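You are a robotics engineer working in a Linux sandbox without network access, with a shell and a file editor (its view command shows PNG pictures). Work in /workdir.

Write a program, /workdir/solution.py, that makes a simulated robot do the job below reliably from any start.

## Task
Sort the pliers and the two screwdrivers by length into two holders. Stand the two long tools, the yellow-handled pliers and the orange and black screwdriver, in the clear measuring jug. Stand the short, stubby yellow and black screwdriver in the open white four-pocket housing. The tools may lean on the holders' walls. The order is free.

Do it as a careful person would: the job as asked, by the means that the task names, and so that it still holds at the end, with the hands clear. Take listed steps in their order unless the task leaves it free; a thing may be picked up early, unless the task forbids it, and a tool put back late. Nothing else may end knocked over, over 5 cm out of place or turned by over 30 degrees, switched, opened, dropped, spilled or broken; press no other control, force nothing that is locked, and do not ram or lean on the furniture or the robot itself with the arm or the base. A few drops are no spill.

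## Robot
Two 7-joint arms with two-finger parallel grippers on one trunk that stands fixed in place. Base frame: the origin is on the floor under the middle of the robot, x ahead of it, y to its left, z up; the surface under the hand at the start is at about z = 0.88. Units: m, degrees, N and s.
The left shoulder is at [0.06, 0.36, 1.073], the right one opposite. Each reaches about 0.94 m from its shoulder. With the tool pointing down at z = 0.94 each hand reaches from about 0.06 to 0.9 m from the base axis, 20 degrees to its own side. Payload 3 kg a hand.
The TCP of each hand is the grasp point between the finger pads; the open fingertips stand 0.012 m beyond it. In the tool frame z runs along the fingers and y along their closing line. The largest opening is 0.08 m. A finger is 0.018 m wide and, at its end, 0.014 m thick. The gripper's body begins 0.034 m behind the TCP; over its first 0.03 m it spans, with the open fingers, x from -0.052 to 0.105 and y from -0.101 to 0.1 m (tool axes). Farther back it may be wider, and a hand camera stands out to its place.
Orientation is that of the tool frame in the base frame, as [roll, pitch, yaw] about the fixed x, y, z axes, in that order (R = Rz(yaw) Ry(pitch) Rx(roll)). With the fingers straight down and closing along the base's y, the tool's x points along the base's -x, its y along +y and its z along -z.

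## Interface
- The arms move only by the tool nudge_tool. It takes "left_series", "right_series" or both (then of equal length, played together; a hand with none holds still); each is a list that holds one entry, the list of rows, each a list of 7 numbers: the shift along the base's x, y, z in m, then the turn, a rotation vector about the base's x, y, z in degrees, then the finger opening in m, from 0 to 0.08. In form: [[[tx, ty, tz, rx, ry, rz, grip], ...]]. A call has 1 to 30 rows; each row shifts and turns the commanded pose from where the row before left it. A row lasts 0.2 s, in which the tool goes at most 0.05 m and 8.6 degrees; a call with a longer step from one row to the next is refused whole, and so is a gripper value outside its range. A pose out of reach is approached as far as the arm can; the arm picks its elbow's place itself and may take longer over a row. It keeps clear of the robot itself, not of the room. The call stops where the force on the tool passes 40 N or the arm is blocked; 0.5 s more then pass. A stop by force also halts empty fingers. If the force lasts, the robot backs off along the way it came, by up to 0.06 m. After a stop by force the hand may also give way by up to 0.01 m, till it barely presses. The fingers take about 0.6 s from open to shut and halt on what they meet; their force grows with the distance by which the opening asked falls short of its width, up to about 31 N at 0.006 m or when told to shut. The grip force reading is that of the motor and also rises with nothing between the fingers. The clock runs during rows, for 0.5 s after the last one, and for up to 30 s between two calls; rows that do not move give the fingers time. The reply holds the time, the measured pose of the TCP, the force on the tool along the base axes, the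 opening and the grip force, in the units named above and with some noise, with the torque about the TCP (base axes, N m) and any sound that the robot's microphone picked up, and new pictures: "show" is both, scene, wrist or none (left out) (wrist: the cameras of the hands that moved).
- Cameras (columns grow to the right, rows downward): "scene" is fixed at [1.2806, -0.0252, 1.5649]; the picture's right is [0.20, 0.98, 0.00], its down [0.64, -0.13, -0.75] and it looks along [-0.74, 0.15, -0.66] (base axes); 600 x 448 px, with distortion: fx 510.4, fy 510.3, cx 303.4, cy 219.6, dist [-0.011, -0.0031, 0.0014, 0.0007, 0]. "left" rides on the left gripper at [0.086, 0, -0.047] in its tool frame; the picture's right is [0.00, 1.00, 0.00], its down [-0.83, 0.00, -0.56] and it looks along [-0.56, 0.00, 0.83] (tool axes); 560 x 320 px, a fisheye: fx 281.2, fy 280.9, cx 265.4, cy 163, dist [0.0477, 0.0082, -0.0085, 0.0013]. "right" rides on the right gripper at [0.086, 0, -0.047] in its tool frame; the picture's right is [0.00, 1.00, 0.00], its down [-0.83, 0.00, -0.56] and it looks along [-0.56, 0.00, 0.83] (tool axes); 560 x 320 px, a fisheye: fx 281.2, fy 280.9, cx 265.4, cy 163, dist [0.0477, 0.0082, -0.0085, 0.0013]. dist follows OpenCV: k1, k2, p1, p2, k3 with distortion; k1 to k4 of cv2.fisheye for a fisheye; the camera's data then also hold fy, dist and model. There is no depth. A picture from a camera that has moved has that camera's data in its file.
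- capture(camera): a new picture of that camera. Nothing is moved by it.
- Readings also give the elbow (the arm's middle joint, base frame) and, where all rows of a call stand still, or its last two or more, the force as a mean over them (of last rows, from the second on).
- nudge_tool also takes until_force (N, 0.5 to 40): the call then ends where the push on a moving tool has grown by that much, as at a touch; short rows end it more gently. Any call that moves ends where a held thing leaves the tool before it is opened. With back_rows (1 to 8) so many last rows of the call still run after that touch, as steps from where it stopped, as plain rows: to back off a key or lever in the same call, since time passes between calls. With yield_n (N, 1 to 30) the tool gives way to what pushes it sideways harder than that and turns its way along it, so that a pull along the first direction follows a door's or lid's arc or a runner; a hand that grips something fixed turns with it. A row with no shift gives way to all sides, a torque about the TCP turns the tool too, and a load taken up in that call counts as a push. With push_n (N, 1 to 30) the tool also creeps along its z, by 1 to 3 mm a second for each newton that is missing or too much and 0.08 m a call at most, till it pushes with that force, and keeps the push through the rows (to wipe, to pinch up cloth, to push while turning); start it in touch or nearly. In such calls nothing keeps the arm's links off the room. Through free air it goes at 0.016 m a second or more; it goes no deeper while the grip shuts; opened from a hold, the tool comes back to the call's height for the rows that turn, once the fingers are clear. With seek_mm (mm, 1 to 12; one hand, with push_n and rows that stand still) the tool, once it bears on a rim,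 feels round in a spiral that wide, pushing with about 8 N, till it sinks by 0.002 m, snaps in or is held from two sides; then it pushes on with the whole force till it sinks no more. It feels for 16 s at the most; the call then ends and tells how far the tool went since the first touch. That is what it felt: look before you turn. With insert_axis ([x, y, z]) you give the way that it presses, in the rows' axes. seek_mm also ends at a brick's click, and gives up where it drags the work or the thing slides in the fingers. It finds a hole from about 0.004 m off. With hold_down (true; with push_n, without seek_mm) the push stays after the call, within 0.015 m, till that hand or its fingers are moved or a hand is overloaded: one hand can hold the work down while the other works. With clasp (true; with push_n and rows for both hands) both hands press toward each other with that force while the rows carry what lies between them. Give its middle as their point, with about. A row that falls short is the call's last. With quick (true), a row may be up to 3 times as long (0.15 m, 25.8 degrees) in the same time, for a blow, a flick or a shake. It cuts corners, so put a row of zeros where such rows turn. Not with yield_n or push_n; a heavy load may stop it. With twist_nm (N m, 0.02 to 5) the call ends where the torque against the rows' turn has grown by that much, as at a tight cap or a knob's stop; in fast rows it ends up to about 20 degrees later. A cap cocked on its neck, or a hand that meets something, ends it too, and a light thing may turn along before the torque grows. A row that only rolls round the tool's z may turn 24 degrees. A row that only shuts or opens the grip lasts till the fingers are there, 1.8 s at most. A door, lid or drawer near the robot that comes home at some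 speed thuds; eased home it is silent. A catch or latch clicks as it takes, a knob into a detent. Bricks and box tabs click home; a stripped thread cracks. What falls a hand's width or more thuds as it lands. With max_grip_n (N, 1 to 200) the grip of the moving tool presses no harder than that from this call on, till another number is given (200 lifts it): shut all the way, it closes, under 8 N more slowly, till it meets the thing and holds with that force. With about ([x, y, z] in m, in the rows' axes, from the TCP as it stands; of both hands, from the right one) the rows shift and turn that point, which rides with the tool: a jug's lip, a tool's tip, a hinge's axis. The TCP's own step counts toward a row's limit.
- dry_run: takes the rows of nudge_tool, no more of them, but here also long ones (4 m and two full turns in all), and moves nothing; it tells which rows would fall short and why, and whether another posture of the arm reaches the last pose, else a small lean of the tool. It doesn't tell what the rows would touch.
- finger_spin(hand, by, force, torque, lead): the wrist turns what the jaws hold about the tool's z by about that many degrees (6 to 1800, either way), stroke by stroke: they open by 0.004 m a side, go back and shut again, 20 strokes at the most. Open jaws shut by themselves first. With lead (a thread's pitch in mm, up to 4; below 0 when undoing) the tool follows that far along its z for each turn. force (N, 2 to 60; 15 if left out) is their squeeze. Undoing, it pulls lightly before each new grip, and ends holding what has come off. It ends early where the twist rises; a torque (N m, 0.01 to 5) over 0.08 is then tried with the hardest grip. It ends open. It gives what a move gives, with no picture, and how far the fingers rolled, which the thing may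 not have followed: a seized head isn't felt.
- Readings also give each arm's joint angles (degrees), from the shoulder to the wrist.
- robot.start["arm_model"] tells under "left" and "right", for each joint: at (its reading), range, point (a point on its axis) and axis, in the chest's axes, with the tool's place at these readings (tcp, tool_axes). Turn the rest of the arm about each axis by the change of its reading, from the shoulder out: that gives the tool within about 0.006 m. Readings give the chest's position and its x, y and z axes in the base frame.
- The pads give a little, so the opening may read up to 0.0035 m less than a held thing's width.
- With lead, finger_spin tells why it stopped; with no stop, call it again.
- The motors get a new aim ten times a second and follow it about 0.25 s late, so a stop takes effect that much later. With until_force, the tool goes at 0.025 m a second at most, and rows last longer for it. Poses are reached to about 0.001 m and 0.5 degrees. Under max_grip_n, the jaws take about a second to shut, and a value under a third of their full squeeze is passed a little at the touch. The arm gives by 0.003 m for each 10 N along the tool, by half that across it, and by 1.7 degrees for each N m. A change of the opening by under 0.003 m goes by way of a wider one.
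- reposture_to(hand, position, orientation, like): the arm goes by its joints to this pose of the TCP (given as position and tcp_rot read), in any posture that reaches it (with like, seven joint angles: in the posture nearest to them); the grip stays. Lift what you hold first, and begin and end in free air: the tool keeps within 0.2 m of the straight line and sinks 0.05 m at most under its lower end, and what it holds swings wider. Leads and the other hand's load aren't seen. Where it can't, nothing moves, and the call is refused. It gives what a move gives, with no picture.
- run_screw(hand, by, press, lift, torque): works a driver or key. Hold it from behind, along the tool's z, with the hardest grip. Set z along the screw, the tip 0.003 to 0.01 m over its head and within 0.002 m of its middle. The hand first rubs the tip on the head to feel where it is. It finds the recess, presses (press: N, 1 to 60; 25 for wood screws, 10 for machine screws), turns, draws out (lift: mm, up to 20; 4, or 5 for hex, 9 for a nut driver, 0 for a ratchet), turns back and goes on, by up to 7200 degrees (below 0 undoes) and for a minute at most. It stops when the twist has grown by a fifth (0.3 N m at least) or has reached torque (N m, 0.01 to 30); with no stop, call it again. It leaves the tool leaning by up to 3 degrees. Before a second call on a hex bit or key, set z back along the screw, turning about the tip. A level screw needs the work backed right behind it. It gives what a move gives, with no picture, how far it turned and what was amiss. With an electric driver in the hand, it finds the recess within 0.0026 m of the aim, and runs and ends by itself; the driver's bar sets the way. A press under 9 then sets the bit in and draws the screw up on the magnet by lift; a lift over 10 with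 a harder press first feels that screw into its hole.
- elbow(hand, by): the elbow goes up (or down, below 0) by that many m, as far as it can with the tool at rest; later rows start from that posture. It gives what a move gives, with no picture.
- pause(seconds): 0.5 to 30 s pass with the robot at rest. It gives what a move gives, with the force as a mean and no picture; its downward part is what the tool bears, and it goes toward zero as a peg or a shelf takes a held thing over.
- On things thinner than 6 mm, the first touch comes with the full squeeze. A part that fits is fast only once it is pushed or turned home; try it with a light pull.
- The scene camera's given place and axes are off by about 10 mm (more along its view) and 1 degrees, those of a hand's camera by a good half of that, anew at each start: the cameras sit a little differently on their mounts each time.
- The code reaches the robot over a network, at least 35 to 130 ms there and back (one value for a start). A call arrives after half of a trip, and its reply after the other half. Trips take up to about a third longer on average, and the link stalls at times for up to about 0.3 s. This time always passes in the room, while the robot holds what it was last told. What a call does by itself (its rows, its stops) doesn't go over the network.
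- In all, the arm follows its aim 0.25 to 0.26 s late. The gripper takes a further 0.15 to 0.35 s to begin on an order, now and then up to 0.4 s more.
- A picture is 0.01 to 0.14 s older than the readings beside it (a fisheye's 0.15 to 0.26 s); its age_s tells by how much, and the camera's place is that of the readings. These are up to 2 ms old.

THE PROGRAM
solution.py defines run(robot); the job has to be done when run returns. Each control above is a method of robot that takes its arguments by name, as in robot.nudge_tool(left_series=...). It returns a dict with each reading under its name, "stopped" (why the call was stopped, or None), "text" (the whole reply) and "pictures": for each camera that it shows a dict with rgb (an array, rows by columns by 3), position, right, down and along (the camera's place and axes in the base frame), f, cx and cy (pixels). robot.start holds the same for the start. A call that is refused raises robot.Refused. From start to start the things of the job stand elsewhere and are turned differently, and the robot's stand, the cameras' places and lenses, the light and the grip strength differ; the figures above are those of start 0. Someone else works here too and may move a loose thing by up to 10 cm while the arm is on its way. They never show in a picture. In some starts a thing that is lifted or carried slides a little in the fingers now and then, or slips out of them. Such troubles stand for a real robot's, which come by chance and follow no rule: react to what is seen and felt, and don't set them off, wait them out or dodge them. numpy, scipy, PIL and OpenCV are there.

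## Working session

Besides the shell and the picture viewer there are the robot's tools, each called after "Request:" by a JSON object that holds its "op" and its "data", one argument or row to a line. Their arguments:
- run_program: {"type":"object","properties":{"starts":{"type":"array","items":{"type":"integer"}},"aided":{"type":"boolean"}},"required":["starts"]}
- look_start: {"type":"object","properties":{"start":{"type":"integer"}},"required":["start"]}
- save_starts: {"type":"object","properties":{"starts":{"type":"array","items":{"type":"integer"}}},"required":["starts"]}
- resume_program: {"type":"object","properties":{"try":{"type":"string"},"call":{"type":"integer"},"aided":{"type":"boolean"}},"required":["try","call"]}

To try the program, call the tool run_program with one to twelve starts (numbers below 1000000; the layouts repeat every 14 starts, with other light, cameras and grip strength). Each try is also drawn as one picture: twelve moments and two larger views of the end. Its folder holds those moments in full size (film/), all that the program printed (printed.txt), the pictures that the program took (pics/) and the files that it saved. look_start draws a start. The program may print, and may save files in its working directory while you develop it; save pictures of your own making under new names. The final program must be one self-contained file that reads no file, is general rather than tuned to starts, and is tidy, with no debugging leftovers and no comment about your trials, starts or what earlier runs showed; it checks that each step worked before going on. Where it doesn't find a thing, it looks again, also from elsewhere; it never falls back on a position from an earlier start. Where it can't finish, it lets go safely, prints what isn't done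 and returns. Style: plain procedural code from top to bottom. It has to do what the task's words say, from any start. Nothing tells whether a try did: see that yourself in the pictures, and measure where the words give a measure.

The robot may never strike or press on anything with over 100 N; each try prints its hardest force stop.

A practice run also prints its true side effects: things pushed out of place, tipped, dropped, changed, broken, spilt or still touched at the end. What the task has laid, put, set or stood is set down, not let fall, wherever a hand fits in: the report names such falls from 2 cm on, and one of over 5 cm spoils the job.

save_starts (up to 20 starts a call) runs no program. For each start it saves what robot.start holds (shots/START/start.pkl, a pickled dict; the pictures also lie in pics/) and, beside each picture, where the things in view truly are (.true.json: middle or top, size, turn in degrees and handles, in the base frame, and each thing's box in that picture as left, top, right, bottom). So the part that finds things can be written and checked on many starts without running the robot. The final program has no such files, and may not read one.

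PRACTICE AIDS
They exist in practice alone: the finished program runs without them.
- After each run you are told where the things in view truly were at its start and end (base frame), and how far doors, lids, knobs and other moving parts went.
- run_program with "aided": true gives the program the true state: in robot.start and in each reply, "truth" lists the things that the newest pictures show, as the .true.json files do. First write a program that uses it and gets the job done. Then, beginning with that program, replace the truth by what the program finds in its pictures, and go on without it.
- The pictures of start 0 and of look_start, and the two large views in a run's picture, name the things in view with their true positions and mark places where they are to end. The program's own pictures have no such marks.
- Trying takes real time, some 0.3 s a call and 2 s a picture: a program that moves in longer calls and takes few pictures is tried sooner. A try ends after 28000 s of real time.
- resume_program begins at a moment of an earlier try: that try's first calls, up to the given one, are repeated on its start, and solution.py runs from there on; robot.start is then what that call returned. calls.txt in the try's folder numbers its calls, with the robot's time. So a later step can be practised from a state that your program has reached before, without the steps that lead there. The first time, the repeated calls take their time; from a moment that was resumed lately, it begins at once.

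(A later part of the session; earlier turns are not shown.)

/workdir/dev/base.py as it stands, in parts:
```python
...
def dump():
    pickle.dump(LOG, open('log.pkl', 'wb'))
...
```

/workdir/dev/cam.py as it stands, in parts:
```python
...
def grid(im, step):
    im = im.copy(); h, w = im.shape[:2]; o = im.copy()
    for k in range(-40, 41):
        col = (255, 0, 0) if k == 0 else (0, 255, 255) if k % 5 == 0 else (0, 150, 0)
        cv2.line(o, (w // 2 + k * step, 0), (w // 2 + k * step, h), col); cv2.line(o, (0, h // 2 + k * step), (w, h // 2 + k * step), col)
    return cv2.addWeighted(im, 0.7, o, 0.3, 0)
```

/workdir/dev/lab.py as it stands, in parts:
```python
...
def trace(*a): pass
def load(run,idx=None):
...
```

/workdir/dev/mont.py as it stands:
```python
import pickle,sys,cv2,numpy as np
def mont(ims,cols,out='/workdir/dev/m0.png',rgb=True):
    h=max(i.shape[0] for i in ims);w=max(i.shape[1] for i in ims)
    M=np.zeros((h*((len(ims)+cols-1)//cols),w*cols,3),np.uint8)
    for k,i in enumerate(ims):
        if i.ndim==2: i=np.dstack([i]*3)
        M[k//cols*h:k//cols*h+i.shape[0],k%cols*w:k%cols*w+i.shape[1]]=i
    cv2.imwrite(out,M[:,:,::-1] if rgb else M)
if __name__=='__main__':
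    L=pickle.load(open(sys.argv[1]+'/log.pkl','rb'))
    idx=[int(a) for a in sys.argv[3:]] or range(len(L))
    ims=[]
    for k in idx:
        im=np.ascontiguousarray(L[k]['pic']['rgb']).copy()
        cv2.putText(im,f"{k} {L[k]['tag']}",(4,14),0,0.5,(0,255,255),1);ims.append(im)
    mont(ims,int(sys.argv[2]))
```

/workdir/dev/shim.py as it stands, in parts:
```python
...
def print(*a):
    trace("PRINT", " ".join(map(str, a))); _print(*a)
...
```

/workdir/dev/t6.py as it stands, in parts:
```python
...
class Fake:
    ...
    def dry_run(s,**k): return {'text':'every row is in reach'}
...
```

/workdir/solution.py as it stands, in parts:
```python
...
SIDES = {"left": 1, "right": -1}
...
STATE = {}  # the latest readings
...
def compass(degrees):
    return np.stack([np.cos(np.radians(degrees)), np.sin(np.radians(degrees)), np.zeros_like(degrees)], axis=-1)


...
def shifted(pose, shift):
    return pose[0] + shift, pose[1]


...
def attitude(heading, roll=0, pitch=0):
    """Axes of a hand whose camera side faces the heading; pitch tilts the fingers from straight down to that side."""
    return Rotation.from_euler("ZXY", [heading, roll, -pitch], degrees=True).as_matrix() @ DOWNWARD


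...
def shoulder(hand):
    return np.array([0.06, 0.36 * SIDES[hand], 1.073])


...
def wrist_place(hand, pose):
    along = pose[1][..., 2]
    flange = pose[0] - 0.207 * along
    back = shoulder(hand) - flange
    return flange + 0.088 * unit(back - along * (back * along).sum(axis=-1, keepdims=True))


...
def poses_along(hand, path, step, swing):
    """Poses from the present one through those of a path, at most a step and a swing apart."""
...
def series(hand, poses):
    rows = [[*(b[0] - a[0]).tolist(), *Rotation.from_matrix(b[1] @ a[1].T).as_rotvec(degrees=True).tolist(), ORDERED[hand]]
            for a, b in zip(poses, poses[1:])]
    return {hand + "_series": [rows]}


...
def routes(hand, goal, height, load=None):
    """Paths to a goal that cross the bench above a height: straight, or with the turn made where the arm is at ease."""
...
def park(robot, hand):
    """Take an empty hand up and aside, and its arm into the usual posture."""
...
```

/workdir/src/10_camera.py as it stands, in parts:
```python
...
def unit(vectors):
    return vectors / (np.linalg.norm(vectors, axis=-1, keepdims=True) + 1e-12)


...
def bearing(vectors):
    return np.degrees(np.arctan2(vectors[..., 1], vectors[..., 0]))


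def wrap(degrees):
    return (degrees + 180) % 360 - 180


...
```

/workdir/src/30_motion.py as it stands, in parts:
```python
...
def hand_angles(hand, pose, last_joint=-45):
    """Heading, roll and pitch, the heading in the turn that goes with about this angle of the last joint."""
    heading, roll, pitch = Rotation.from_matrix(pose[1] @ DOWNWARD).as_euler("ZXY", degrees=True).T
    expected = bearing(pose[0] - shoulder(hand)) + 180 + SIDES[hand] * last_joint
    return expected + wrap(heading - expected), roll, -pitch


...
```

```bash
cd /workdir && cat > dev/tr.py <<'EOF'
import sys,glob,re
for arg in sys.argv[1:]:
    d = arg if arg.startswith('runs') else sorted(glob.glob(f'runs/*_start{arg}'))[-1]
    print('==',d)
    n=0; last=''
    for l in open(d+'/trace.txt'):
        l=l.rstrip()
        if ' dry ' in l:
            n+=1
            if n==1: print(l[:150])
            continue
        if n>1: print(f'        ... {n} dry lines')
        n=0
        if ' survey ' in l:
            m=re.match(r'\s*(\S+) (c\d+) (p\d+) survey (\D+) ([\d.e-]+) (.*)',l)
            if m:
                key=m.group(2)
                dt=re.search(r'dT\[.*\]',l)
                print(('' if key==last else f'\n{m.group(1):>6} {key} {m.group(3)} survey')+f' | {m.group(4)[:6]} {float(m.group(5)):.2f} {dt.group(0) if dt else ""}',end='')
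                last=key; continue
        if last: print(); last=''
        print(l[:190].replace('screwdriver ','').replace('the force on the tool changed by as much as was asked','force'))
EOF
python3 dev/tr.py 43 44 45; ls runs/012_start45
```

```text
== runs/012_start43

  46.6 c31 p13 survey | housin 0.54  | jug 0.38  | stubby 1.06 dT[ 0 -1  0] | pliers 1.05 dT[ 7 -4  0] | long s 1.10 dT[-1 -1  0]
  46.6 c33 p13 way stubby (right (0.018 0 0 26)) None ((0.2 left 45) (0.4 left 36) (1 left 26) (0 right 45) (0.3 right 36) (0.8 right 26))
  65.7 c37 p14 confirm stubby 1.464 [0.5160 0.1426 0.8960 yaw -31.2 inc -0.0] 0.001028 0.008345  dT[ 1 -2  0]
  71.1 c40 p15 confirm stubby 1.576 [0.5172 0.1434 0.8960 yaw -30.6 inc -0.0] 0.001434 0.5316  dT[ 2 -1  0]
  73.2 c41 p15 shut stubby 0.0351 28.2
  77.2 c43 p15 stance stubby right [0.8182 -0.1438 0.9766 yaw 171.9 inc 77.0] (189.8 -4.046 -51.74) 3
  88.5 c50 p18 held stubby 1.184 [0.8237 -0.1449 1.0415 yaw 161.3 inc 81.9] [0.8218 -0.1451 1.0395 yaw 172.6 inc 77.1] 0.8242  dT[4 1 0]
  88.5 c50 p18 PRINT The stubby has shifted in the fingers.
  88.5 c50 p18 holder housing 0.3245 [  0.7423  -0.0875 127.2309] 0.0008262  T[0.742, -0.088] 127.0
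  94.2 c53 p18 lowered stubby [ 0.0016 -0.0008  0.0073] False
  94.2 c56 p21 holder housing 0.2311 [  0.7415  -0.0867 126.9079] 0.001297  T[0.742, -0.088] 127.0
  94.2 c57 p21 reply nudge_tool stopped in row 5 (right hand): force; the commanded
  96.1 c57 p21 touch stubby [0.0008 0.     0.0014]
  99.0 c59 p21 eased stubby [ 0.0007 -0.0001  0.0035]
 104.2 c65 p24 standing stubby 1.185 [0.8261 -0.1357 0.9676 yaw -144.7 inc 61.7] True  dT[ 7 -5 -1]
 112.0 c73 p24 way pliers (left (0.075 180 0 0)) [0.5733 0.1679 0.8880 yaw -114.2 inc -0.0] ((2.7 left 45) (2.4 left 36) (4.1 left 26) (4.2 right 45) (4.4 right 36) (4.9 right 26))
 120.4 c77 p25 confirm pliers 1.106 [0.6018 -0.0444 0.8880 yaw -109.8 inc -0.0] 0.00171 0.4259  dT[ 7 -3  0]
 124.9 c79 p26 confirm pliers 1.048 [0.6021 -0.0446 0.8880 yaw -109.8 inc -0.0] 0.0003997 0.009199  dT[ 8 -3  0]
 126.8 c80 p26 shut pliers 0.0517 27.6
 138.9 c88 p27 confirm pliers 1.105 [0.5742 0.1690 0.8880 yaw -114.2 inc -0.0] 0.001402 0.02242  dT[ 8 -4  0]
 144.8 c93 p27 way pliers (left (0.022 0 0 45)) None ((2.3 left 45) (3.3 left 36) (3.4 left 26) (4 right 45) (4.2 right 36) (4.7 right 26))
 150.8 c96 p28 confirm pliers 1.102 [0.5732 0.1691 0.8880 yaw -114.2 inc -0.0] 0.000994 0.03402  dT[ 7 -4  0]
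 156.3 c99 p29 confirm pliers 1.111 [0.5730 0.1686 0.8880 yaw -114.2 inc -0.0] 0.0005029 0.0369  dT[ 7 -4  0]
 158.2 c100 p29 shut pliers 0.0545 28
 162.1 c102 p29 stance pliers left [0.7767 0.0958 1.0564 yaw 164.4 inc 85.0] (165.8 -0.1224 -40.15) 3
 171.9 c109 p32 held pliers 1.009 [0.7917 0.0915 1.2121 yaw 164.6 inc 84.2] [0.7891 0.0922 1.2128 yaw 164.3 inc 85.3] 0.9671  dT[-2 -8 -1]
 171.9 c109 p32 holder jug 0.3044 [  0.7704   0.1006 451.5951] 0.002193  T[0.77, 0.1] 90.0
 180.2 c111 p32 lowered pliers [ 0.0008 -0.0006  0.0069] False
 180.2 c114 p35 holder jug 0.2122 [  0.7713   0.0952 697.4005] 0.004924  T[0.77, 0.1] 90.0
 180.2 c115 p35 reply nudge_tool stopped in row 6 (left hand): force; the commanded p
 182.2 c115 p35 touch pliers [ 0.0003  0.0012 -0.0002]
 187.3 c121 p38 standing pliers 0.8176 [0.8168 0.0847 1.0466 yaw 162.8 inc 70.1 sp 0.4] True  dT[-3 -7 -2]
 195.4 c126 p38 dry right hand would fall short: row 12, 13 (row 12: the arm would meet the other arm; short by 0.038 m and 15.0 degrees; no clear pos
        ... 9 dry lines
 195.4 c138 p38 way long (left (0.05 0 0 0)) [0.5891 0.2238 0.8955 yaw -113.6 inc -0.0] ((1.7 left 45) (2.1 left 36) (2.5 left 26) (1.6 right 45) (2.6 right 36) (3.6 right 26))
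 208.0 c142 p39 confirm long 1.285 [0.4742 0.2965 0.8955 yaw -3.9 inc -0.0] 0.002328 0.2549  dT[ 1 -1  0]
 213.5 c145 p40 confirm long 1.176 [0.4773 0.2941 0.8955 yaw -2.7 inc -0.0] 0.003975 1.12  dT[ 4 -2  0]
 215.4 c146 p40 shut long 0.0326 27.6
 234.7 c156 p41 confirm long 1.251 [0.5929 0.2245 0.8955 yaw -113.9 inc -0.0] 0.003921 0.2677  dT[ 1 -1  0]
 238.6 c160 p41 way long (left (0.028 0 0 45)) None ((1.5 left 45) (1.8 left 36) (2.8 left 26) (1.7 right 45) (2.4 right 36) (3.3 right 26))
 245.3 c163 p42 confirm long 1.242 [0.5939 0.2257 0.8955 yaw -114.4 inc -0.0] 0.001544 0.5592  dT[1 1 0]
 250.7 c166 p43 confirm long 1.178 [0.5929 0.2293 0.8955 yaw -113.1 inc -0.0] 0.003762 1.354  dT[2 3 0]
 252.6 c167 p43 shut long 0.033 28.4
 256.6 c169 p43 stance long left [0.7492 0.1339 1.0851 yaw -19.4 inc 80.3] (223.8 8.644 -49.63) 3
 264.4 c175 p46 held long 1.096 [0.7169 0.1422 1.2694 yaw -2.6 inc 77.8] [0.7200 0.1447 1.2674 yaw -20.3 inc 80.2] 0.763  dT[2 2 5]
 264.4 c175 p46 PRINT The long has shifted in the fingers.
 264.4 c175 p46 holder jug 0.2974 [  0.7687   0.1001 450.8258] 0.003805  T[0.769, 0.1] 90.0
 275.0 c178 p46 lowered long [-0.0015  0.0006  0.0078] False
 275.0 c181 p49 holder jug 0.2294 [  0.7678   0.1    448.9294] 0.004662  T[0.769, 0.1] 90.0
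 275.0 c182 p49 reply nudge_tool stopped in row 4 (left hand): force; the commanded p
 276.7 c182 p49 touch long [-0.0002  0.0001  0.0042]
 281.4 c188 p52 standing long 1.054 [0.7126 0.0903 1.0645 yaw 20.4 inc 62.2] True  dT[-2 -2  1]

 331.0 c219 p65 survey | housin 0.46  | jug 0.27  | stubby 1.34 dT[7 1 0] | pliers 0.94 dT[-1 -8 -2] | long s 0.93 dT[ 3 -6 -1]
 331.0 c219 p65 PRINT The stubby stands in the housing.
 331.0 c219 p65 PRINT The pliers stands in the jug.
 331.0 c219 p65 PRINT The long stands in the jug.
 331.0 c219 p65 end 504.3
== runs/012_start44

  45.7 c31 p13 survey | housin 0.31  | jug 0.39  | stubby 0.99 dT[-1 -2  0] | pliers 1.01 dT[ 5 -3  0] | long s 1.01 dT[-1 -1  0]
  45.7 c35 p13 way stubby (left (0.0324 180 0 0)) [0.6449 -0.0190 0.8960 yaw -8.3 inc -0.0] ((1.5 left 45) (2.1 left 36) (3.9 left 26) (0.8 right 45) (1.2 right 36) (2 right 26))
  62.2 c38 p14 confirm stubby 1.143 [0.6120 0.1656 0.8960 yaw -17.6 inc -0.0] 0.005635 4.424  dT[-6  2  0]
  67.5 c41 p15 confirm stubby 0.9123 [0.6169 0.1635 0.8960 yaw -13.9 inc -0.0] 0.00532 3.719  dT[0 3 0]
  69.4 c42 p15 shut stubby 0.035 25.9
  80.7 c50 p16 confirm stubby 1.254 [0.6453 -0.0201 0.8960 yaw -8.2 inc -0.0] 0.001218 0.07624  dT[-6  0  0]
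  85.2 c54 p16 way stubby (right (0.018 0 0 45)) None ((1.6 left 45) (2.2 left 36) (3.4 left 26) (0.8 right 45) (1.2 right 36) (2.1 right 26))
  93.9 c58 p17 confirm stubby 1.261 [0.6526 -0.0212 0.8960 yaw -9.0 inc -0.0] 0.007386 0.775  dT[ 2 -2  0]
  99.2 c61 p18 confirm stubby 1.307 [0.6498 -0.0196 0.8960 yaw -9.2 inc -0.0] 0.003247 0.1917  dT[-1  0  0]
 101.0 c62 p18 shut stubby 0.0352 26.4
 105.0 c64 p18 stance stubby right [0.8176 -0.0532 0.9766 yaw -31.9 inc 77.0] (211.1 11.62 -50.67) 3
 116.6 c71 p21 held stubby 1.172 [0.8112 -0.0555 1.0387 yaw -6.0 inc 71.2] [0.8180 -0.0519 1.0364 yaw -31.1 inc 76.9] 0.7312  dT[-1  2  1]
 116.6 c71 p21 PRINT The stubby has shifted in the fingers.
 120.4 c74 p21 stance stubby right [0.8301 -0.1070 0.9766 yaw 58.1 inc 77.0] (241 0.6682 -48.93) 3
 127.5 c80 p24 held stubby 1.138 [0.8276 -0.1089 1.0378 yaw 58.2 inc 76.8] [0.8256 -0.1125 1.0372 yaw 58.2 inc 77.0] 0.8919  dT[1 4 3]
 127.5 c80 p24 PRINT The stubby has shifted in the fingers.
 127.5 c80 p24 holder housing 0.3186 [ 0.9153 -0.0602 13.5527] 0.003256  T[0.915, -0.06] -167.0
 133.6 c84 p24 lowered stubby [-0.001  -0.0022  0.008 ] False
 133.6 c87 p27 holder housing 0.1685 [ 0.9145 -0.06   13.3272] 0.002444  T[0.915, -0.06] -167.0
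 133.6 c88 p27 reply nudge_tool stopped in row 5 (right hand): force; the commanded
 135.4 c88 p27 touch stubby [-0.0004 -0.0015  0.003 ]
 138.3 c90 p27 eased stubby [-0.0009 -0.0029  0.0032]
 143.5 c96 p30 standing stubby 1.168 [0.8307 -0.1091 0.9787 yaw 9.4 inc 85.5] True  dT[ 1 -3  0]
 151.3 c103 p30 dry left hand would fall short: row 14 (row 14: the arm is stretched; short by 0.019 m and 12.0 degrees; no clear posture reaches the 
        ... 6 dry lines
 151.3 c110 p30 way pliers (right (0.075 0 0 0)) [0.6631 -0.1159 0.8880 yaw -50.4 inc -0.0] ((2.4 left 45) (2.7 left 36) (3.7 left 26) (4 right 45) (4.6 right 36) (9.2 right 26))
 158.4 c113 p31 confirm pliers 1.037 [0.7279 -0.1441 0.8880 yaw -114.4 inc -0.0] 0.002648 0.4636  dT[ 4 -6  0]
 163.8 c116 p32 confirm pliers 0.6719 [0.7261 -0.1513 0.8880 yaw -114.6 inc -0.0] 0.007416 0.1531  dT[  2 -13   0]
 165.6 c117 p32 shut pliers 0.0506 26.3
 177.2 c125 p33 confirm pliers 1.038 [0.6604 -0.1147 0.8880 yaw -50.2 inc -0.0] 0.002962 0.2779  dT[6 4 0]
 183.4 c129 p33 dry left hand would fall short: row 13, 14 (row 13: the arm is stretched; short by 0.011 m and 5.0 degrees; no clear posture reaches t
        ... 9 dry lines
 183.4 c139 p33 way pliers (right (0.022 0 0 36)) None ((3.3 left 45) (2.8 left 36) (3.3 left 26) (5.8 right 45) (5.3 right 36) (7.1 right 26))
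 191.7 c143 p34 confirm pliers 1.084 [0.6609 -0.1163 0.8880 yaw -50.3 inc -0.0] 0.001672 0.1137  dT[6 2 0]
 197.0 c146 p35 confirm pliers 1.059 [0.6582 -0.1127 0.8880 yaw -50.2 inc -0.0] 0.004448 0.0312  dT[4 6 0]
 198.8 c147 p35 shut pliers 0.0544 25.9
 202.8 c149 p35 stance pliers right [0.8094 0.0867 1.0553 yaw 34.2 inc 81.9] (227.3 1.846 -62.32) 3
 211.1 c156 p38 held pliers 0.8978 [0.7908 0.0751 1.2126 yaw 35.3 inc 82.4] [0.7911 0.0752 1.2097 yaw 35.2 inc 82.5] 0.8824  dT[ 5 -4  1]
 211.1 c156 p38 holder jug 0.2975 [ 0.8198  0.0991 99.648 ] 0.001737  T[0.82, 0.1] 90.0
 220.0 c159 p38 lowered pliers [-0.0004  0.0008  0.0072] False
 220.0 c162 p41 holder jug 0.2185 [  0.82     0.0975 371.1431] 0.002891  T[0.82, 0.1] 90.0
 220.0 c163 p41 reply nudge_tool stopped in row 8 (right hand): force; the commanded
 222.3 c163 p41 touch pliers [ 0.0005  0.0011 -0.0015]
 227.4 c169 p44 standing pliers 0.7643 [0.8041 0.0482 1.0493 yaw 67.0 inc 72.8] True  dT[ 12 -12   1]
 235.0 c175 p44 way long (left (0.028 0 0 45)) None ((1.4 left 45) (1.8 left 36) (2.7 left 26) (2 right 45) (3.3 right 36) (4.5 right 26))
 241.6 c178 p45 confirm long 1.161 [0.6333 0.2101 0.8955 yaw 104.2 inc -0.0] 0.002313 0.2579  dT[-2  1  0]
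 246.9 c181 p46 confirm long 1.009 [0.6337 0.2071 0.8955 yaw 103.0 inc -0.0] 0.002954 1.16  dT[ 1 -1  0]
 248.8 c182 p46 shut long 0.0331 25.5
 252.7 c184 p46 stance long left [0.7789 0.1028 1.0851 yaw 16.8 inc 80.3] (113.6 -9.606 -46.24) 3
 260.1 c190 p49 held long 1.138 [0.7497 0.0911 1.2765 yaw 4.0 inc 80.1] [0.7503 0.0909 1.2734 yaw 18.2 inc 80.6] 0.9668  dT[ 0 -4  2]
 260.1 c190 p49 holder jug 0.2361 [  0.8211   0.0971 437.4209] 0.003897  T[0.819, 0.097] 90.0
 271.4 c194 p49 lowered long [-0.0017 -0.      0.0087] False
 271.4 c197 p52 holder jug 0.2215 [  0.8216   0.0962 305.8378] 0.004884  T[0.819, 0.097] 90.0
 271.4 c198 p52 reply nudge_tool stopped in row 4 (left hand): force; the commanded p
 273.1 c198 p52 touch long [-0.0003 -0.0003  0.0041]
 277.8 c204 p55 standing long 0.8064 [0.7696 0.1208 1.0826 yaw -20.5 inc 76.7] True  dT[ 0 -2  1]

 325.9 c235 p68 survey | housin 0.20  | jug 0.30  | stubby 0.99 dT[ 5 -1 -1] | pliers 0.73 dT[ 8 -9  1] | long s 0.70 dT[ 2 -2  0]
 379.3 c266 p81 survey | housin 0.27 
 379.3 c266 p81 PRINT The stubby stands in the housing.
 379.3 c266 p81 PRINT The pliers stands in the jug.
 379.3 c266 p81 PRINT The long stands in the jug.
 379.3 c266 p81 end 566.5
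== runs/012_start45

  46.3 c31 p13 survey | housin 0.50  | jug 0.32  | stubby 0.79 dT[ 0 -1  0] | pliers 1.02 dT[-5 -5  0] | long s 0.81 dT[-1 -3  0]
  46.3 c33 p13 way stubby (left (0.018 0 0 45)) None ((0.3 left 45) (0.4 left 36) (1.1 left 26) (0.4 right 45) (0.5 right 36) (1.2 right 26))
  66.3 c37 p14 confirm stubby 1.343 [0.6000 0.1436 0.8960 yaw 17.9 inc -0.0] 0.003018 0.8712  dT[1 1 0]
  71.6 c40 p15 confirm stubby 1.413 [0.5981 0.1452 0.8960 yaw 16.0 inc -0.0] 0.002431 1.847  dT[0 1 0]
  73.5 c41 p15 shut stubby 0.0356 19.9
  77.4 c43 p15 stance stubby left [0.7368 0.0085 0.9766 yaw 42.2 inc 77.0] (76.84 -7.482 -34.44) 3
  86.1 c49 p18 held stubby 1.174 [0.7346 0.0145 1.0408 yaw 7.3 inc 81.8] [0.7332 0.0067 1.0379 yaw 40.8 inc 77.2] 0.7397  dT[-1  1  1]
  86.1 c49 p18 PRINT The stubby has shifted in the fingers.
  86.1 c49 p18 holder housing 0.3734 [  0.8295   0.0327 177.5365] 0.001456  T[0.829, 0.032] 177.0
  92.7 c53 p18 lowered stubby [-0.0015 -0.0017  0.0081] False
  92.7 c56 p21 holder housing 0.35 [  0.829    0.0324 177.1369] 0.0008398  T[0.829, 0.032] 177.0
  92.7 c57 p21 reply nudge_tool stopped in row 4 (left hand): force; the commanded p
  94.4 c57 p21 touch stubby [-0.0013 -0.0018  0.0029]
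  95.3 c59 p21 reply nudge_tool stopped in row 4 (left hand): force; the commanded p
  96.7 c59 p21 eased stubby [0.0049 0.003  0.0058]
 102.2 c65 p24 standing stubby 1.097 [0.7372 -0.0056 0.9690 yaw 76.5 inc 63.5] True  dT[-7 -5 -1]
 110.9 c72 p24 dry left hand would fall short: row 13 (row 13: the arm is stretched; short by 0.025 m and 15.0 degrees; no clear posture reaches the l
        ... 204 dry lines
 110.9 c317 p24 way pliers (right (0.1013 0 0 0)) [0.6634 0.2187 0.8880 yaw -114.9 inc -0.0] ((6.6 left 45) (7.4 left 36))
 127.4 c320 p25 confirm pliers 1.042 [0.7282 -0.3012 0.8880 yaw 144.9 inc -0.0] 0.005171 0.2592  dT[-9 -1  0]
 127.4 c321 p25 reply nudge_tool stopped in row 10 (right hand): force; the commanded

 176.5 c350 p38 survey | housin 0.49  | jug 0.32  | stubby 1.15 dT[-2 -6 -1] | pliers 1.02 dT[-3 -7  0] | long s 0.84 dT[-1 -3  0] 176.5 c353 p38 dry left hand would fall short: row 12, 13 (row 12: the arm is stretched; short by 0.021 m and 10.0 degrees; no clear posture reaches 
        ... 120 dry lines

 176.5 c518 p38 way pliers None None ((6.8 left 36))
 176.5 c518 p38 PRINT No hand can take the pliers where it is.

 232.8 c545 p51 survey | housin 0.47  | jug 0.33  | stubby 1.16 dT[-1 -6 -1] | pliers 1.04 dT[-3 -7  0] | long s 0.84 dT[-1 -3  0] 232.8 c548 p51 dry left hand would fall short: row 14 (row 14: the arm is stretched; short by 0.007 m and 5.0 degrees; no clear posture reaches the l
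        ... 240 dry lines

 232.8 c833 p51 way pliers None None ((6.1 left 45) (9.3 left 26))
 232.8 c833 p51 PRINT No hand can take the pliers where it is.

 295.0 c860 p64 survey | housin 0.42  | jug 0.32  | stubby 1.09 dT[-1 -6 -2] | pliers 1.02 dT[-2 -7  0] | long s 0.83 dT[-1 -4  0] 295.0 c863 p64 dry left hand would fall short: row 12, 13 (row 12: the arm is stretched; short by 0.011 m and 5.0 degrees; no clear posture reaches t
        ... 72 dry lines

 295.0 c964 p64 way pliers (right (0.09 0 0 0)) [0.5896 -0.1441 0.8880 yaw 24.0 inc -0.0] ((6.6 left 36))
 311.3 c967 p65 confirm pliers 1.035 [0.6955 -0.3156 0.8880 yaw 170.5 inc -0.0] 0.004434 0.2215  dT[-7 -6  0]
 316.7 c970 p66 confirm pliers 0.3849 [0.6907 -0.3129 0.8880 yaw 170.3 inc -0.0] 0.005581 0.2154  dT[-12  -3   0]
 316.7 c970 p66 PRINT The pliers is no longer where it was.

 361.0 c999 p79 survey | housin 0.40  | jug 0.32  | stubby 1.11 dT[-1 -6 -1] | pliers 1.03 dT[-2 -8  0] | long s 0.82 dT[-1 -2  0]
 361.0 c999 p79 way pliers None None ()
 361.0 c999 p79 PRINT No hand can take the pliers where it is.

 409.4 c1026 p92 survey | housin 0.42  | jug 0.32  | stubby 1.12 dT[-1 -6 -1] | pliers 1.02 dT[-2 -7  0] | long s 0.81 dT[-1 -3  0] 409.4 c1029 p92 dry left hand would fall short: row 12, 13, 14 (row 12: the arm is stretched; short by 0.004 m and 2.0 degrees; no clear posture reac
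        ... 360 dry lines

 409.4 c1434 p92 way pliers None None ((6.5 left 45) (5.6 left 36) (7.6 left 26))
 409.4 c1434 p92 PRINT No hand can take the pliers where it is.
 457.0 c1448 p98 reply reposture_to

 480.2 c1462 p105 survey | housin 0.47  | jug 0.33  | stubby 1.11 dT[-2 -6 -1] | pliers 1.00 dT[-2 -7  0] | long s 0.84 dT[-1 -3  0] 480.2 c1465 p105 dry left hand would fall short: row 12, 13 (row 12: the arm is stretched; short by 0.014 m and 7.0 degrees; no clear posture reaches
        ... 72 dry lines

 480.2 c1566 p105 way pliers (right (0.09 0 0 0)) [0.6561 0.1903 0.8880 yaw -114.3 inc -0.0] ((6.4 left 36))
 496.5 c1569 p106 confirm pliers 1.039 [0.6960 -0.3152 0.8880 yaw 170.6 inc -0.0] 0.004302 0.08452  dT[-6 -6  0]
 502.0 c1572 p107 confirm pliers 0.3739 [0.6902 -0.3132 0.8880 yaw 170.4 inc -0.0] 0.00614 0.2441  dT[-12  -4   0]
 502.0 c1572 p107 PRINT The pliers is no longer where it was.
 546.6 c1601 p119 reply reposture_to

 549.0 c1602 p120 survey | housin 0.48  | jug 0.33  | stubby 1.14 dT[-2 -6 -1] | pliers 0.99 dT[-2 -7  0] | long s 0.86 dT[-1 -3  0]
 549.0 c1604 p120 way long (left (0.028 0 0 45)) None ((1.3 left 45) (2 left 36) (3.1 left 26))
 564.7 c1608 p121 confirm long 1.231 [0.5728 0.3984 0.8955 yaw -10.0 inc -0.0] 0.0003814 2.235  dT[-1  1  0]
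 570.0 c1611 p122 confirm long 1.075 [0.5698 0.3958 0.8955 yaw -8.5 inc -0.0] 0.003919 1.461  dT[-3  1  0]
 571.8 c1612 p122 shut long 0.0331 20
 575.8 c1614 p122 stance long left [0.8944 0.1811 1.0840 yaw 13.6 inc 78.6] (130.8 -10.18 -50.09) 3
 586.5 c1621 p125 held long 1.152 [0.8596 0.1766 1.2427 yaw -2.9 inc 76.0] [0.8626 0.1737 1.2407 yaw 12.5 inc 78.4] 0.9356  dT[ 1 -4  4]
 586.5 c1621 p125 PRINT The long has shifted in the fingers.
 586.5 c1621 p125 holder jug 0.2469 [  0.9341   0.1888 523.1479] 0.002786  T[0.936, 0.188] 154.0
 596.7 c1625 p125 lowered long [-0.0002  0.0002  0.0078] False
 596.7 c1628 p128 holder jug 0.234 [  0.935    0.1914 513.7436] 0.001529  T[0.936, 0.188] 154.0
 596.7 c1629 p128 reply nudge_tool stopped in row 5 (left hand): force; the commanded p
 598.4 c1629 p128 touch long [0.0008 0.001  0.0039]
 603.5 c1635 p131 standing long 0.8954 [0.8786 0.1907 1.0830 yaw 9.3 inc 77.2] True  dT[-2  1  2]
 607.8 c1638 p131 reply reposture_to

 657.8 c1667 p144 survey | housin 0.47  | jug 0.30  | stubby 1.14 dT[-1 -6 -1] | pliers 1.03 dT[-2 -7  0] | long s 0.73 dT[5 0 0]
 657.8 c1667 p144 PRINT The stubby stands in the housing.
 657.8 c1667 p144 PRINT Not done: the pliers is not standing in the jug.
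 657.8 c1667 p144 PRINT The long stands in the jug.
 657.8 c1667 p144 end 2024
calls.txt
film.png
mount.pkl
printed.txt
solution.py
trace.txt
```

```bash
cd /workdir; python3 - <<'EOF'
import pickle,numpy as np
s=pickle.load(open('shots/0/start.pkl','rb'))
for h in ('left','right'):
    m=s['arm_model'][h]
    for k,v in m.items():
        if isinstance(v,list) and isinstance(v[0],dict):
            for j in v: print(h,j)
        else: print(h,k,v)
EOF
cat dev/lab.py; cat dev/t6.py; grep -m3 "no clear" runs/012_start42/calls.txt | cut -c1-400; sed -n 72,74p runs/012_start42/calls.txt | cut -c1-600
```

```text
left at [4.2, -21.02, 6.19, 122.6, 2.26, 78.32, 9.53]
left range [[-164.0, 164.0], [-99.0, 99.0], [-164.0, 164.0], [6.0, 174.0], [-164.0, 164.0], [-33.0, 179.0], [-209.0, 119.0]]
left point [[0.06, 0.36, 0.0], [0.06, 0.36, 0.0], [-0.0531, 0.3683, 0.295], [0.0227, 0.3538, 0.3244], [0.4094, 0.2857, 0.3274], [0.4094, 0.2857, 0.3274], [0.4962, 0.2711, 0.2204]]
left axis [[0.0, 0.0, -1.0], [0.0733, 0.9973, 0.0], [0.3578, -0.0263, -0.9334], [0.1732, 0.9841, 0.0386], [-0.9658, 0.162, 0.2025], [0.1654, 0.9862, 0.0], [0.0, 0.0, 1.0]]
left slides [False, False, False, False, False, False, False]
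left tcp [0.4962, 0.2711, 0.1204]
left tool_axes [[-1.0, -0.0001, 0.0], [-0.0001, 1.0, 0.0], [0.0, 0.0, -1.0]]
right at [16.32, 8.45, 5.05, 100.57, -0.78, 71.01, 21.57]
right range [[-164.0, 164.0], [-99.0, 99.0], [-164.0, 164.0], [6.0, 174.0], [-164.0, 164.0], [-33.0, 179.0], [-209.0, 119.0]]
right point [[0.06, -0.36, 0.0], [0.06, -0.36, 0.0], [0.1046, -0.3469, 0.3126], [0.1805, -0.3171, 0.3005], [0.5436, -0.1748, 0.2535], [0.5436, -0.1748, 0.2535], [0.6254, -0.1425, 0.1465]]
right axis [[0.0, 0.0, 1.0], [-0.281, 0.9597, 0.0], [0.141, 0.0413, 0.9891], [-0.3635, 0.9315, 0.0129], [0.8793, 0.3477, -0.3254], [-0.3677, 0.93, 0.0], [0.0, 0.0, -1.0]]
right slides [False, False, False, False, False, False, False]
right tcp [0.6254, -0.1424, 0.0465]
right tool_axes [[-1.0, 0.0, 0.0], [0.0, 1.0, 0.0], [0.0, 0.0, -1.0]]
import glob,pickle,sys,time,json,os
import numpy as np,cv2
sys.path.insert(0,'/workdir/dev')
from mont import mont
np.set_printoptions(precision=4,suppress=True,linewidth=170)
for f in sorted(glob.glob('/workdir/src/*.py')): exec(compile(open(f).read(),f,'exec'))
def trace(*a): pass
def load(run,idx=None):
    L=pickle.load(open(f'/workdir/runs/{run}/log.pkl','rb'))
    for k in MOUNT: MOUNT[k]=np.zeros(6)
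    for f in (f'/workdir/dev/mount_{run}.pkl',f'/workdir/runs/{run}/mount.pkl'):
        if os.path.exists(f): MOUNT.update(pickle.load(open(f,'rb')))
    V=[];T={}
    for k,e in enumerate(L):
        if idx is not None and k not in idx: continue
        hands=[]
        if 'state' in e:
            STATE.update(e['state']);hands=[(hand_pose(h),STATE[h+'_grip_width']) for h in SIDES]
        v=make_view(e['pic'],e['cam'],hands);v.update({a:e.get(a) for a in('tag','truth','state','world','held')});V.append(v)
        for t in e['truth'] or []:
            n={'cross screwdriver':'long screwdriver'}.get(t['name'],t['name'])
            if n in('battery module','knurled terminal nut'): n+=str(round(t['centre'][1],1))
            T.setdefault(n,t)
    return V,T
RUNS=[f'007_start{s}' for s in range(20,32)]
def overlay(v,name,pose,size=110,zoom=4,layer=None,spread=None):
    tool=TOOLS[name];c,r,lv=tool_stations(tool,0.002);c=c+lv*spread_of(pose);P=pose[0]+c@pose[1].T
    eye=camera_pose(v)[0];ac=unit(np.cross(pose[1][:,0],eye-P));tw=np.cross(ac,pose[1][:,0])
    pts=np.vstack([P+ac*r[:,None],P-ac*r[:,None]])
    marks=[pose[0]+s*pose[1][:,0]+np.interp(s,c[:len(c)//(2 if name=='pliers' else 1),0],r[:len(c)//(2 if name=='pliers' else 1)])*(np.cos(a)*tw[0]+np.sin(a)*ac[0]) for b in tool['painted']+tool['dark'] for s in b for a in np.linspace(-1.5,1.5,9)]
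    u,w=project(v,pts);cu,cw=np.median(u),np.median(w)
    M=np.array([[zoom,0,zoom*(size/2-cu)],[0,zoom,zoom*(size/2-cw)]],float)
    src=v['rgb'] if layer is None else (np.dstack([v[tool['paint']],v['dark'],1-v['clear']])*255).astype(np.uint8)
    im=cv2.warpAffine(np.ascontiguousarray(src),M,(int(size*zoom),)*2,flags=cv2.INTER_CUBIC)
    if layer is None: im=(255*(im/255.)**0.7).astype(np.uint8)
    for Q,col in((pts,(0,255,255)),(np.array(marks),(255,0,255))):
        for a,b in zip(*project(v,Q)):
            if abs(a)<1e4 and abs(b)<1e4: cv2.circle(im,(int(M[0,0]*a+M[0,2]),int(M[1,1]*b+M[1,2])),1,col,-1)
    return im
exec(open('/workdir/dev/lab.py').read())
class Fake:
    class Refused(Exception): pass
    def dry_run(s,**k): return {'text':'every row is in reach'}
robot=Fake()
for run in RUNS[:3]:
    f=f'/workdir/dev/world_{run}.pkl'
    V,T=load(run);V=[v for v in V if v['tag']=='survey']
    WORLD.clear()
    if os.path.exists(f): WORLD.update(pickle.load(open(f,'rb')))
    else:
        tour=lambda *a:V
        cal=calibrate;calibrate=lambda v:0
        print(survey(robot));pickle.dump(WORLD,open(f,'wb'))
    for name in TOOLS:
        t0=time.time();ways=standing_ways(name);t1=time.time();sp=obstacles(name)
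        print(run[-2:],name[:6],' '.join(f"{h[0]}{g[3]}:{c:.1f}+{float(grasp_cost(name,WORLD[name],h,g,sp,True)):.1f}" for c,h,g,_,_ in ways),end=' ')
        way=choose_way(robot,name,WORLD[name],ways,7)
        if not way:
            r=choose_relay(robot,name,ways)
            print('RELAY',r and (r[0],np.round(r[1],3),r[2][0][:2].round(2),round(bearing(r[2][1][:,0]))),end=' ')
            if r: way=choose_way(robot,name,r[2],ways,np.inf)
        print('->',way and (way[0][0],way[1][3]),f'{t1-t0:.1f}s {time.time()-t1:.1f}s')
        if way: WORLD[name]=[w for w in ways if w[1:3]==way][0][4][0][1]
72 118.5 s dry_run
73 118.7 s dry_run
74 118.8 s dry_run
```

```bash
cd /workdir && du -sh runs/* | sort -h | tail -8; df -h . | tail -1; ls runs/007_start20 runs/012_start43 runs/012_start44; ls dev; nproc; free -m
```

```text
10M	runs/007_start26
10M	runs/007_start27
11M	runs/005_start6
11M	runs/007_start28
14M	runs/003_start1
37M	runs/008_start20
38M	runs/012_start42
38M	runs/012_start43
/dev/vda        252G  1.8G   80G   3% /
runs/007_start20:
calls.txt
film.png
log.pkl
printed.txt
solution.py

runs/012_start43:
calls.txt
film.png
log.pkl
mount.pkl
printed.txt
solution.py
trace.txt

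runs/012_start44:
calls.txt
film.png
mount.pkl
printed.txt
solution.py
trace.txt
base.py
cam.py
clutter_007_start20.npy
clutter_007_start21.npy
clutter_007_start22.npy
clutter_007_start23.npy
clutter_007_start24.npy
clutter_007_start25.npy
clutter_007_start26.npy
clutter_007_start27.npy
clutter_007_start28.npy
clutter_007_start29.npy
clutter_007_start30.npy
clutter_007_start31.npy
e1.py
e2.py
e3.py
e4.py
e5.py
lab.py
m0.png
m1.png
m2.png
mont.py
mount_007_start20.pkl
mount_007_start21.pkl
mount_007_start22.pkl
mount_007_start23.pkl
mount_007_start24.pkl
mount_007_start25.pkl
mount_007_start26.pkl
mount_007_start27.pkl
mount_007_start28.pkl
mount_007_start29.pkl
mount_007_start30.pkl
mount_007_start31.pkl
shim.py
t1.py
t2.py
t3.py
t4.py
t5.py
t6.py
t7.py
tab.py
tr.py
world_007_start20.pkl
world_007_start21.pkl
world_007_start22.pkl
world_007_start23.pkl
world_007_start24.pkl
world_007_start25.pkl
world_007_start26.pkl
world_007_start27.pkl
world_007_start28.pkl
world_007_start29.pkl
world_007_start30.pkl
world_007_start31.pkl
2
               total        used        free      shared  buff/cache   available
Mem:            3984         244        3814          13         100        3740
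Swap:              0           0           0
```

```bash
cd /workdir && cat > dev/e6.py <<'EOF'

import pickle
def run(robot):
    STATE.update(robot.start)
    for hand in SIDES: park(robot, hand)
    out=[]
    rng=np.random.default_rng(1)
    while len(out)<700:
        hand="left" if rng.random()<0.5 else "right"
        b=rng.uniform(-45,10)*SIDES[hand]
        p=shoulder(hand)*(1,1,0)+rng.uniform(0.55,0.98)*compass(np.array(b))+Z*rng.choice([0.895,0.97,1.04,1.2,1.27])
        pitch=rng.uniform(20,50) if p[2]<0.9 else rng.uniform(-68,-30) if rng.random()<0.7 else rng.uniform(30,68)
        pose=p,attitude(rng.uniform(0,360),rng.uniform(-12,12),pitch)
        st=np.linalg.norm(wrist_place(hand,pose)-shoulder(hand))
        if not 0.62<st<0.73: continue
        path=next(routes(hand,pose,0.9))
        try: text=robot.dry_run(**series(hand, poses_along(hand, path, 1.0, 35)))["text"]
        except robot.Refused as e: text="REFUSED "+str(e)
        out.append((hand,pose,text,len(poses_along(hand, path, 1.0, 35))-1))
    pickle.dump(out,open("reach.pkl","wb"))
def trace(*a): pass
EOF
cat src/*.py dev/e6.py > solution.py
```

```text
(no output)
```

Request:
{"op": "run_program", "data": {
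  "starts": [45],
  "aided": true
}}

```text
start 45: the program ran to its end; ended at 37 s after 704 calls; force stops 0; side effects: none; picture: runs/013_start45/film.png
truly, at the start (base frame, m): pliers middle [0.666, -0.25, 0.888], turned 145.0 degrees; jug top [0.936, 0.188, 0.884], turned 154.0 degrees; cross screwdriver middle [0.674, 0.38, 0.895], turned -10.0 degrees; stubby screwdriver middle [0.644, 0.157, 0.896], turned 19.0 degrees; housing top [0.829, 0.032, 0.884], turned 177.0 degrees; knurled terminal nut middle [0.915, -0.14, 0.946], turned -94.0 degrees; knurled terminal nut middle [0.905, -0.279, 0.946], turned -94.0 degrees; battery module middle [0.91, -0.21, 0.913], turned -94.0 degrees; module housing middle [0.829, 0.032, 0.905], turned 177.0 degrees; knurled terminal nut middle [0.854, 0.35, 0.946], turned -87.0 degrees; sponge middle [0.85, -0.425, 0.896]; battery module middle [0.85, 0.42, 0.913], turned -87.0 degrees; knurled terminal nut middle [0.846, 0.49, 0.946], turned -87.0 degrees
truly, at the end (base frame, m): pliers middle [0.666, -0.25, 0.888], turned 145.0 degrees; jug top [0.936, 0.188, 0.884], turned 154.0 degrees; cross screwdriver middle [0.674, 0.38, 0.895], turned -10.0 degrees; stubby screwdriver middle [0.644, 0.157, 0.896], turned 19.0 degrees; housing top [0.829, 0.032, 0.884], turned 177.0 degrees
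```

```bash
cd /workdir && cat > dev/t8.py <<'EOF'
exec(open('/workdir/dev/lab.py').read())
import re,collections
D=pickle.load(open('runs/013_start45/reach.pkl','rb'))
rows=[]
for hand,pose,text,n in D:
    st=np.linalg.norm(wrist_place(hand,pose)-shoulder(hand))
    ok='every row' in text
    why=re.search(r'\(row \d+: ([^;]*)',text); why=why.group(1) if why else ''
    other='another posture' in text
    middle = bearing(pose[0] - shoulder(hand)) + 180 - 45 * SIDES[hand]
    tw=wrap(hand_angles(hand, pose)[0] - middle)*SIDES[hand]
    r=unit(wrist_place(hand,pose)-shoulder(hand)); z=pose[1][:,2]
    q6=np.degrees(np.arccos(r@z))
    side=z@unit(np.cross(Z,r)); up=z@np.cross(r,unit(np.cross(Z,r)))
    rows.append((st,ok,why,other,tw,q6,np.degrees(np.arctan2(side,-up))*SIDES[hand],pose[0][2],text))
print(collections.Counter((r[1],r[2],r[3]) for r in rows))
import matplotlib; matplotlib.use('Agg'); import matplotlib.pyplot as plt
fig,ax=plt.subplots(1,3,figsize=(16,6))
for r in rows:
    c='g' if r[1] else ('b' if r[3] else 'r'); m='.' if r[1] else 'x' if 'stretched' in r[2] else '+'
    ax[0].plot(r[5],r[0],c+m); ax[1].plot(r[4],r[0],c+m); ax[2].plot(r[6],r[0],c+m)
for a,t in zip(ax,('angle tool z to reach dir','twist','plane angle')): a.set_xlabel(t); a.grid()
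plt.tight_layout(); plt.savefig('dev/m0.png',dpi=90)
for r in rows[:60]:
    if not r[1]: print(np.round([r[0],r[4],r[5],r[6]],2),r[8][:260]); 
EOF
python3 dev/t8.py 2>&1 | head -16
```

```text
Counter({(True, '', False): 632, (False, 'the arm is stretched', False): 57, (False, 'joint 7 at its end (1 is at the shoulder)', False): 7, (False, 'joint 7 at its end (1 is at the shoulder)', True): 2, (False, 'the arm would meet the other arm', False): 1, (False, 'joint 2, 7 at its end (1 is at the shoulder)', True): 1})
Traceback (most recent call last):
  File "/workdir/dev/t8.py", line 17, in <module>
    import matplotlib; matplotlib.use('Agg'); import matplotlib.pyplot as plt
    ^^^^^^^^^^^^^^^^^
ModuleNotFoundError: No module named 'matplotlib'
```

```bash
cd /workdir && python3 - <<'EOF'
s=open('dev/t8.py').read()
s=s[:s.index('import matplotlib')]+'''
R=np.array([(r[0],r[1],r[4],r[5],r[6],r[7],'stretched' in r[2],'joint' in r[2]) for r in rows],float)
for a in np.arange(0.62,0.73,0.01):
    m=(R[:,0]>=a)&(R[:,0]<a+0.01)
    print(f'{a:.2f} n={m.sum()} stretched={R[m,6].sum():.0f} joint={R[m,7].sum():.0f}', np.round(R[m&(R[:,6]>0)][:,[0,3,4]],3).tolist() if a<0.715 else '')
print('joint', np.round(R[R[:,7]>0][:,[0,2,3,4]],2).tolist())
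print('ok far', np.round(R[(R[:,1]>0)&(R[:,0]>0.718)][:,[0,3,4]],3).tolist())
for r in rows:
    if not r[1] and r[0]<0.7: print(np.round([r[0],r[4],r[5],r[6]],2),r[8][:260])
'''
open('dev/t8.py','w').write(s)
EOF
python3 dev/t8.py 2>&1 | head -40
```

```text
Counter({(True, '', False): 632, (False, 'the arm is stretched', False): 57, (False, 'joint 7 at its end (1 is at the shoulder)', False): 7, (False, 'joint 7 at its end (1 is at the shoulder)', True): 2, (False, 'the arm would meet the other arm', False): 1, (False, 'joint 2, 7 at its end (1 is at the shoulder)', True): 1})
0.62 n=63 stretched=0 joint=0 []
0.63 n=62 stretched=0 joint=0 []
0.64 n=59 stretched=0 joint=0 []
0.65 n=62 stretched=0 joint=0 []
0.66 n=64 stretched=0 joint=0 []
0.67 n=68 stretched=0 joint=0 []
0.68 n=58 stretched=0 joint=1 []
0.69 n=71 stretched=0 joint=1 []
0.70 n=58 stretched=0 joint=0 []
0.71 n=66 stretched=1 joint=1 [[0.72, 63.667, 19.712]]
0.72 n=69 stretched=56 joint=7 
joint [[0.72, -164.27, 63.21, -11.14], [0.72, -154.67, 48.98, -20.35], [0.7, -177.01, 61.9, -24.0], [0.73, -165.19, 56.37, -7.1], [0.73, -163.68, 39.78, -45.19], [0.73, -161.16, 65.7, -20.74], [0.68, -178.15, 64.9, -52.81], [0.71, -178.98, 79.11, -25.41], [0.73, 173.02, 81.63, -47.9], [0.72, 171.86, 89.21, -42.55]]
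ok far [[0.718, 121.405, 53.78], [0.721, 21.405, -20.323], [0.721, 87.88, -52.909], [0.719, 60.208, 58.452], [0.719, 119.471, 56.096], [0.72, 95.257, -57.941], [0.721, 69.979, -18.136], [0.719, 76.615, -21.953], [0.719, 101.996, -66.435], [0.718, 117.343, -31.351], [0.718, 162.761, -70.665], [0.718, 60.674, 12.23], [0.719, 69.461, -52.488], [0.721, 133.136, -38.588], [0.72, 97.913, 40.645], [0.719, 115.885, 46.466], [0.719, 54.46, -3.041], [0.72, 130.151, -63.873], [0.719, 158.737, -32.442], [0.719, 63.938, 16.612], [0.719, 124.57, -41.735], [0.718, 102.611, -39.747]]
[  0.68 148.7  123.32  77.67] left hand would fall short: row 4, 5 (row 4: the arm would meet the other arm; short by 0.017 m and 3.0 degrees; no clear posture reaches the last pose from here; it does with the tool turned by [-1.0, -6.0, -14.0] degrees about the base axes)
[   0.7  -177.01   61.9   -24.  ] left hand would fall short: row 9, 10 (row 9: joint 7 at its end (1 is at the shoulder); short by 0.007 m and 2.0 degrees; another posture of the arm reaches the last pose)
[   0.68 -178.15   64.9   -52.81] right hand would fall short: row 8, 9 (row 8: joint 2, 7 at its end (1 is at the shoulder); short by 0.004 m and 2.0 degrees; another posture of the arm reaches the last pose)
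```

```bash
cd /workdir && cat > dev/e6.py <<'EOF'

import pickle
def run(robot):
    STATE.update(robot.start)
    for hand in SIDES: park(robot, hand)
    out=[]
    rng=np.random.default_rng(2)
    while len(out)<1500:
        hand="left" if rng.random()<0.5 else "right"
        p=np.array([rng.uniform(0.45,0.97),SIDES[hand]*rng.uniform(-0.25,0.5),rng.choice([0.895,0.97,1.04,1.04])])
        pitch=rng.uniform(20,50) if p[2]<0.9 else rng.uniform(-70,-25) if rng.random()<0.75 else rng.uniform(30,68)
        pose=p,attitude(rng.uniform(0,360),rng.uniform(-12,12),pitch)
        st=np.linalg.norm(wrist_place(hand,pose)-shoulder(hand))
        if not st<0.715: continue
        path=[*next(routes(hand,shifted(pose,0.15*Z),0.9))[:2],pose]
        try: text=robot.dry_run(**series(hand, poses_along(hand, path, 1.0, 35)))["text"]
        except robot.Refused as e: text="REFUSED "+str(e)
        out.append((hand,pose,text,len(poses_along(hand, path, 1.0, 35))-1))
    pickle.dump(out,open("reach.pkl","wb"))
def trace(*a): pass
EOF
cat src/*.py dev/e6.py > solution.py
```

```text
(no output)
```

Request:
{"op": "run_program", "data": {
  "starts": [45],
  "aided": true
}}

```text
start 45: the program ran to its end; ended at 73 s after 1504 calls; force stops 0; side effects: none; picture: runs/014_start45/film.png
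truly, at the start (base frame, m): pliers middle [0.666, -0.25, 0.888], turned 145.0 degrees; jug top [0.936, 0.188, 0.884], turned 154.0 degrees; cross screwdriver middle [0.674, 0.38, 0.895], turned -10.0 degrees; stubby screwdriver middle [0.644, 0.157, 0.896], turned 19.0 degrees; housing top [0.829, 0.032, 0.884], turned 177.0 degrees; knurled terminal nut middle [0.915, -0.14, 0.946], turned -94.0 degrees; knurled terminal nut middle [0.905, -0.279, 0.946], turned -94.0 degrees; battery module middle [0.91, -0.21, 0.913], turned -94.0 degrees; module housing middle [0.829, 0.032, 0.905], turned 177.0 degrees; knurled terminal nut middle [0.854, 0.35, 0.946], turned -87.0 degrees; sponge middle [0.85, -0.425, 0.896]; battery module middle [0.85, 0.42, 0.913], turned -87.0 degrees; knurled terminal nut middle [0.846, 0.49, 0.946], turned -87.0 degrees
truly, at the end (base frame, m): pliers middle [0.666, -0.25, 0.888], turned 145.0 degrees; jug top [0.936, 0.188, 0.884], turned 154.0 degrees; cross screwdriver middle [0.674, 0.38, 0.895], turned -10.0 degrees; stubby screwdriver middle [0.644, 0.157, 0.896], turned 19.0 degrees; housing top [0.829, 0.032, 0.884], turned 177.0 degrees
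```

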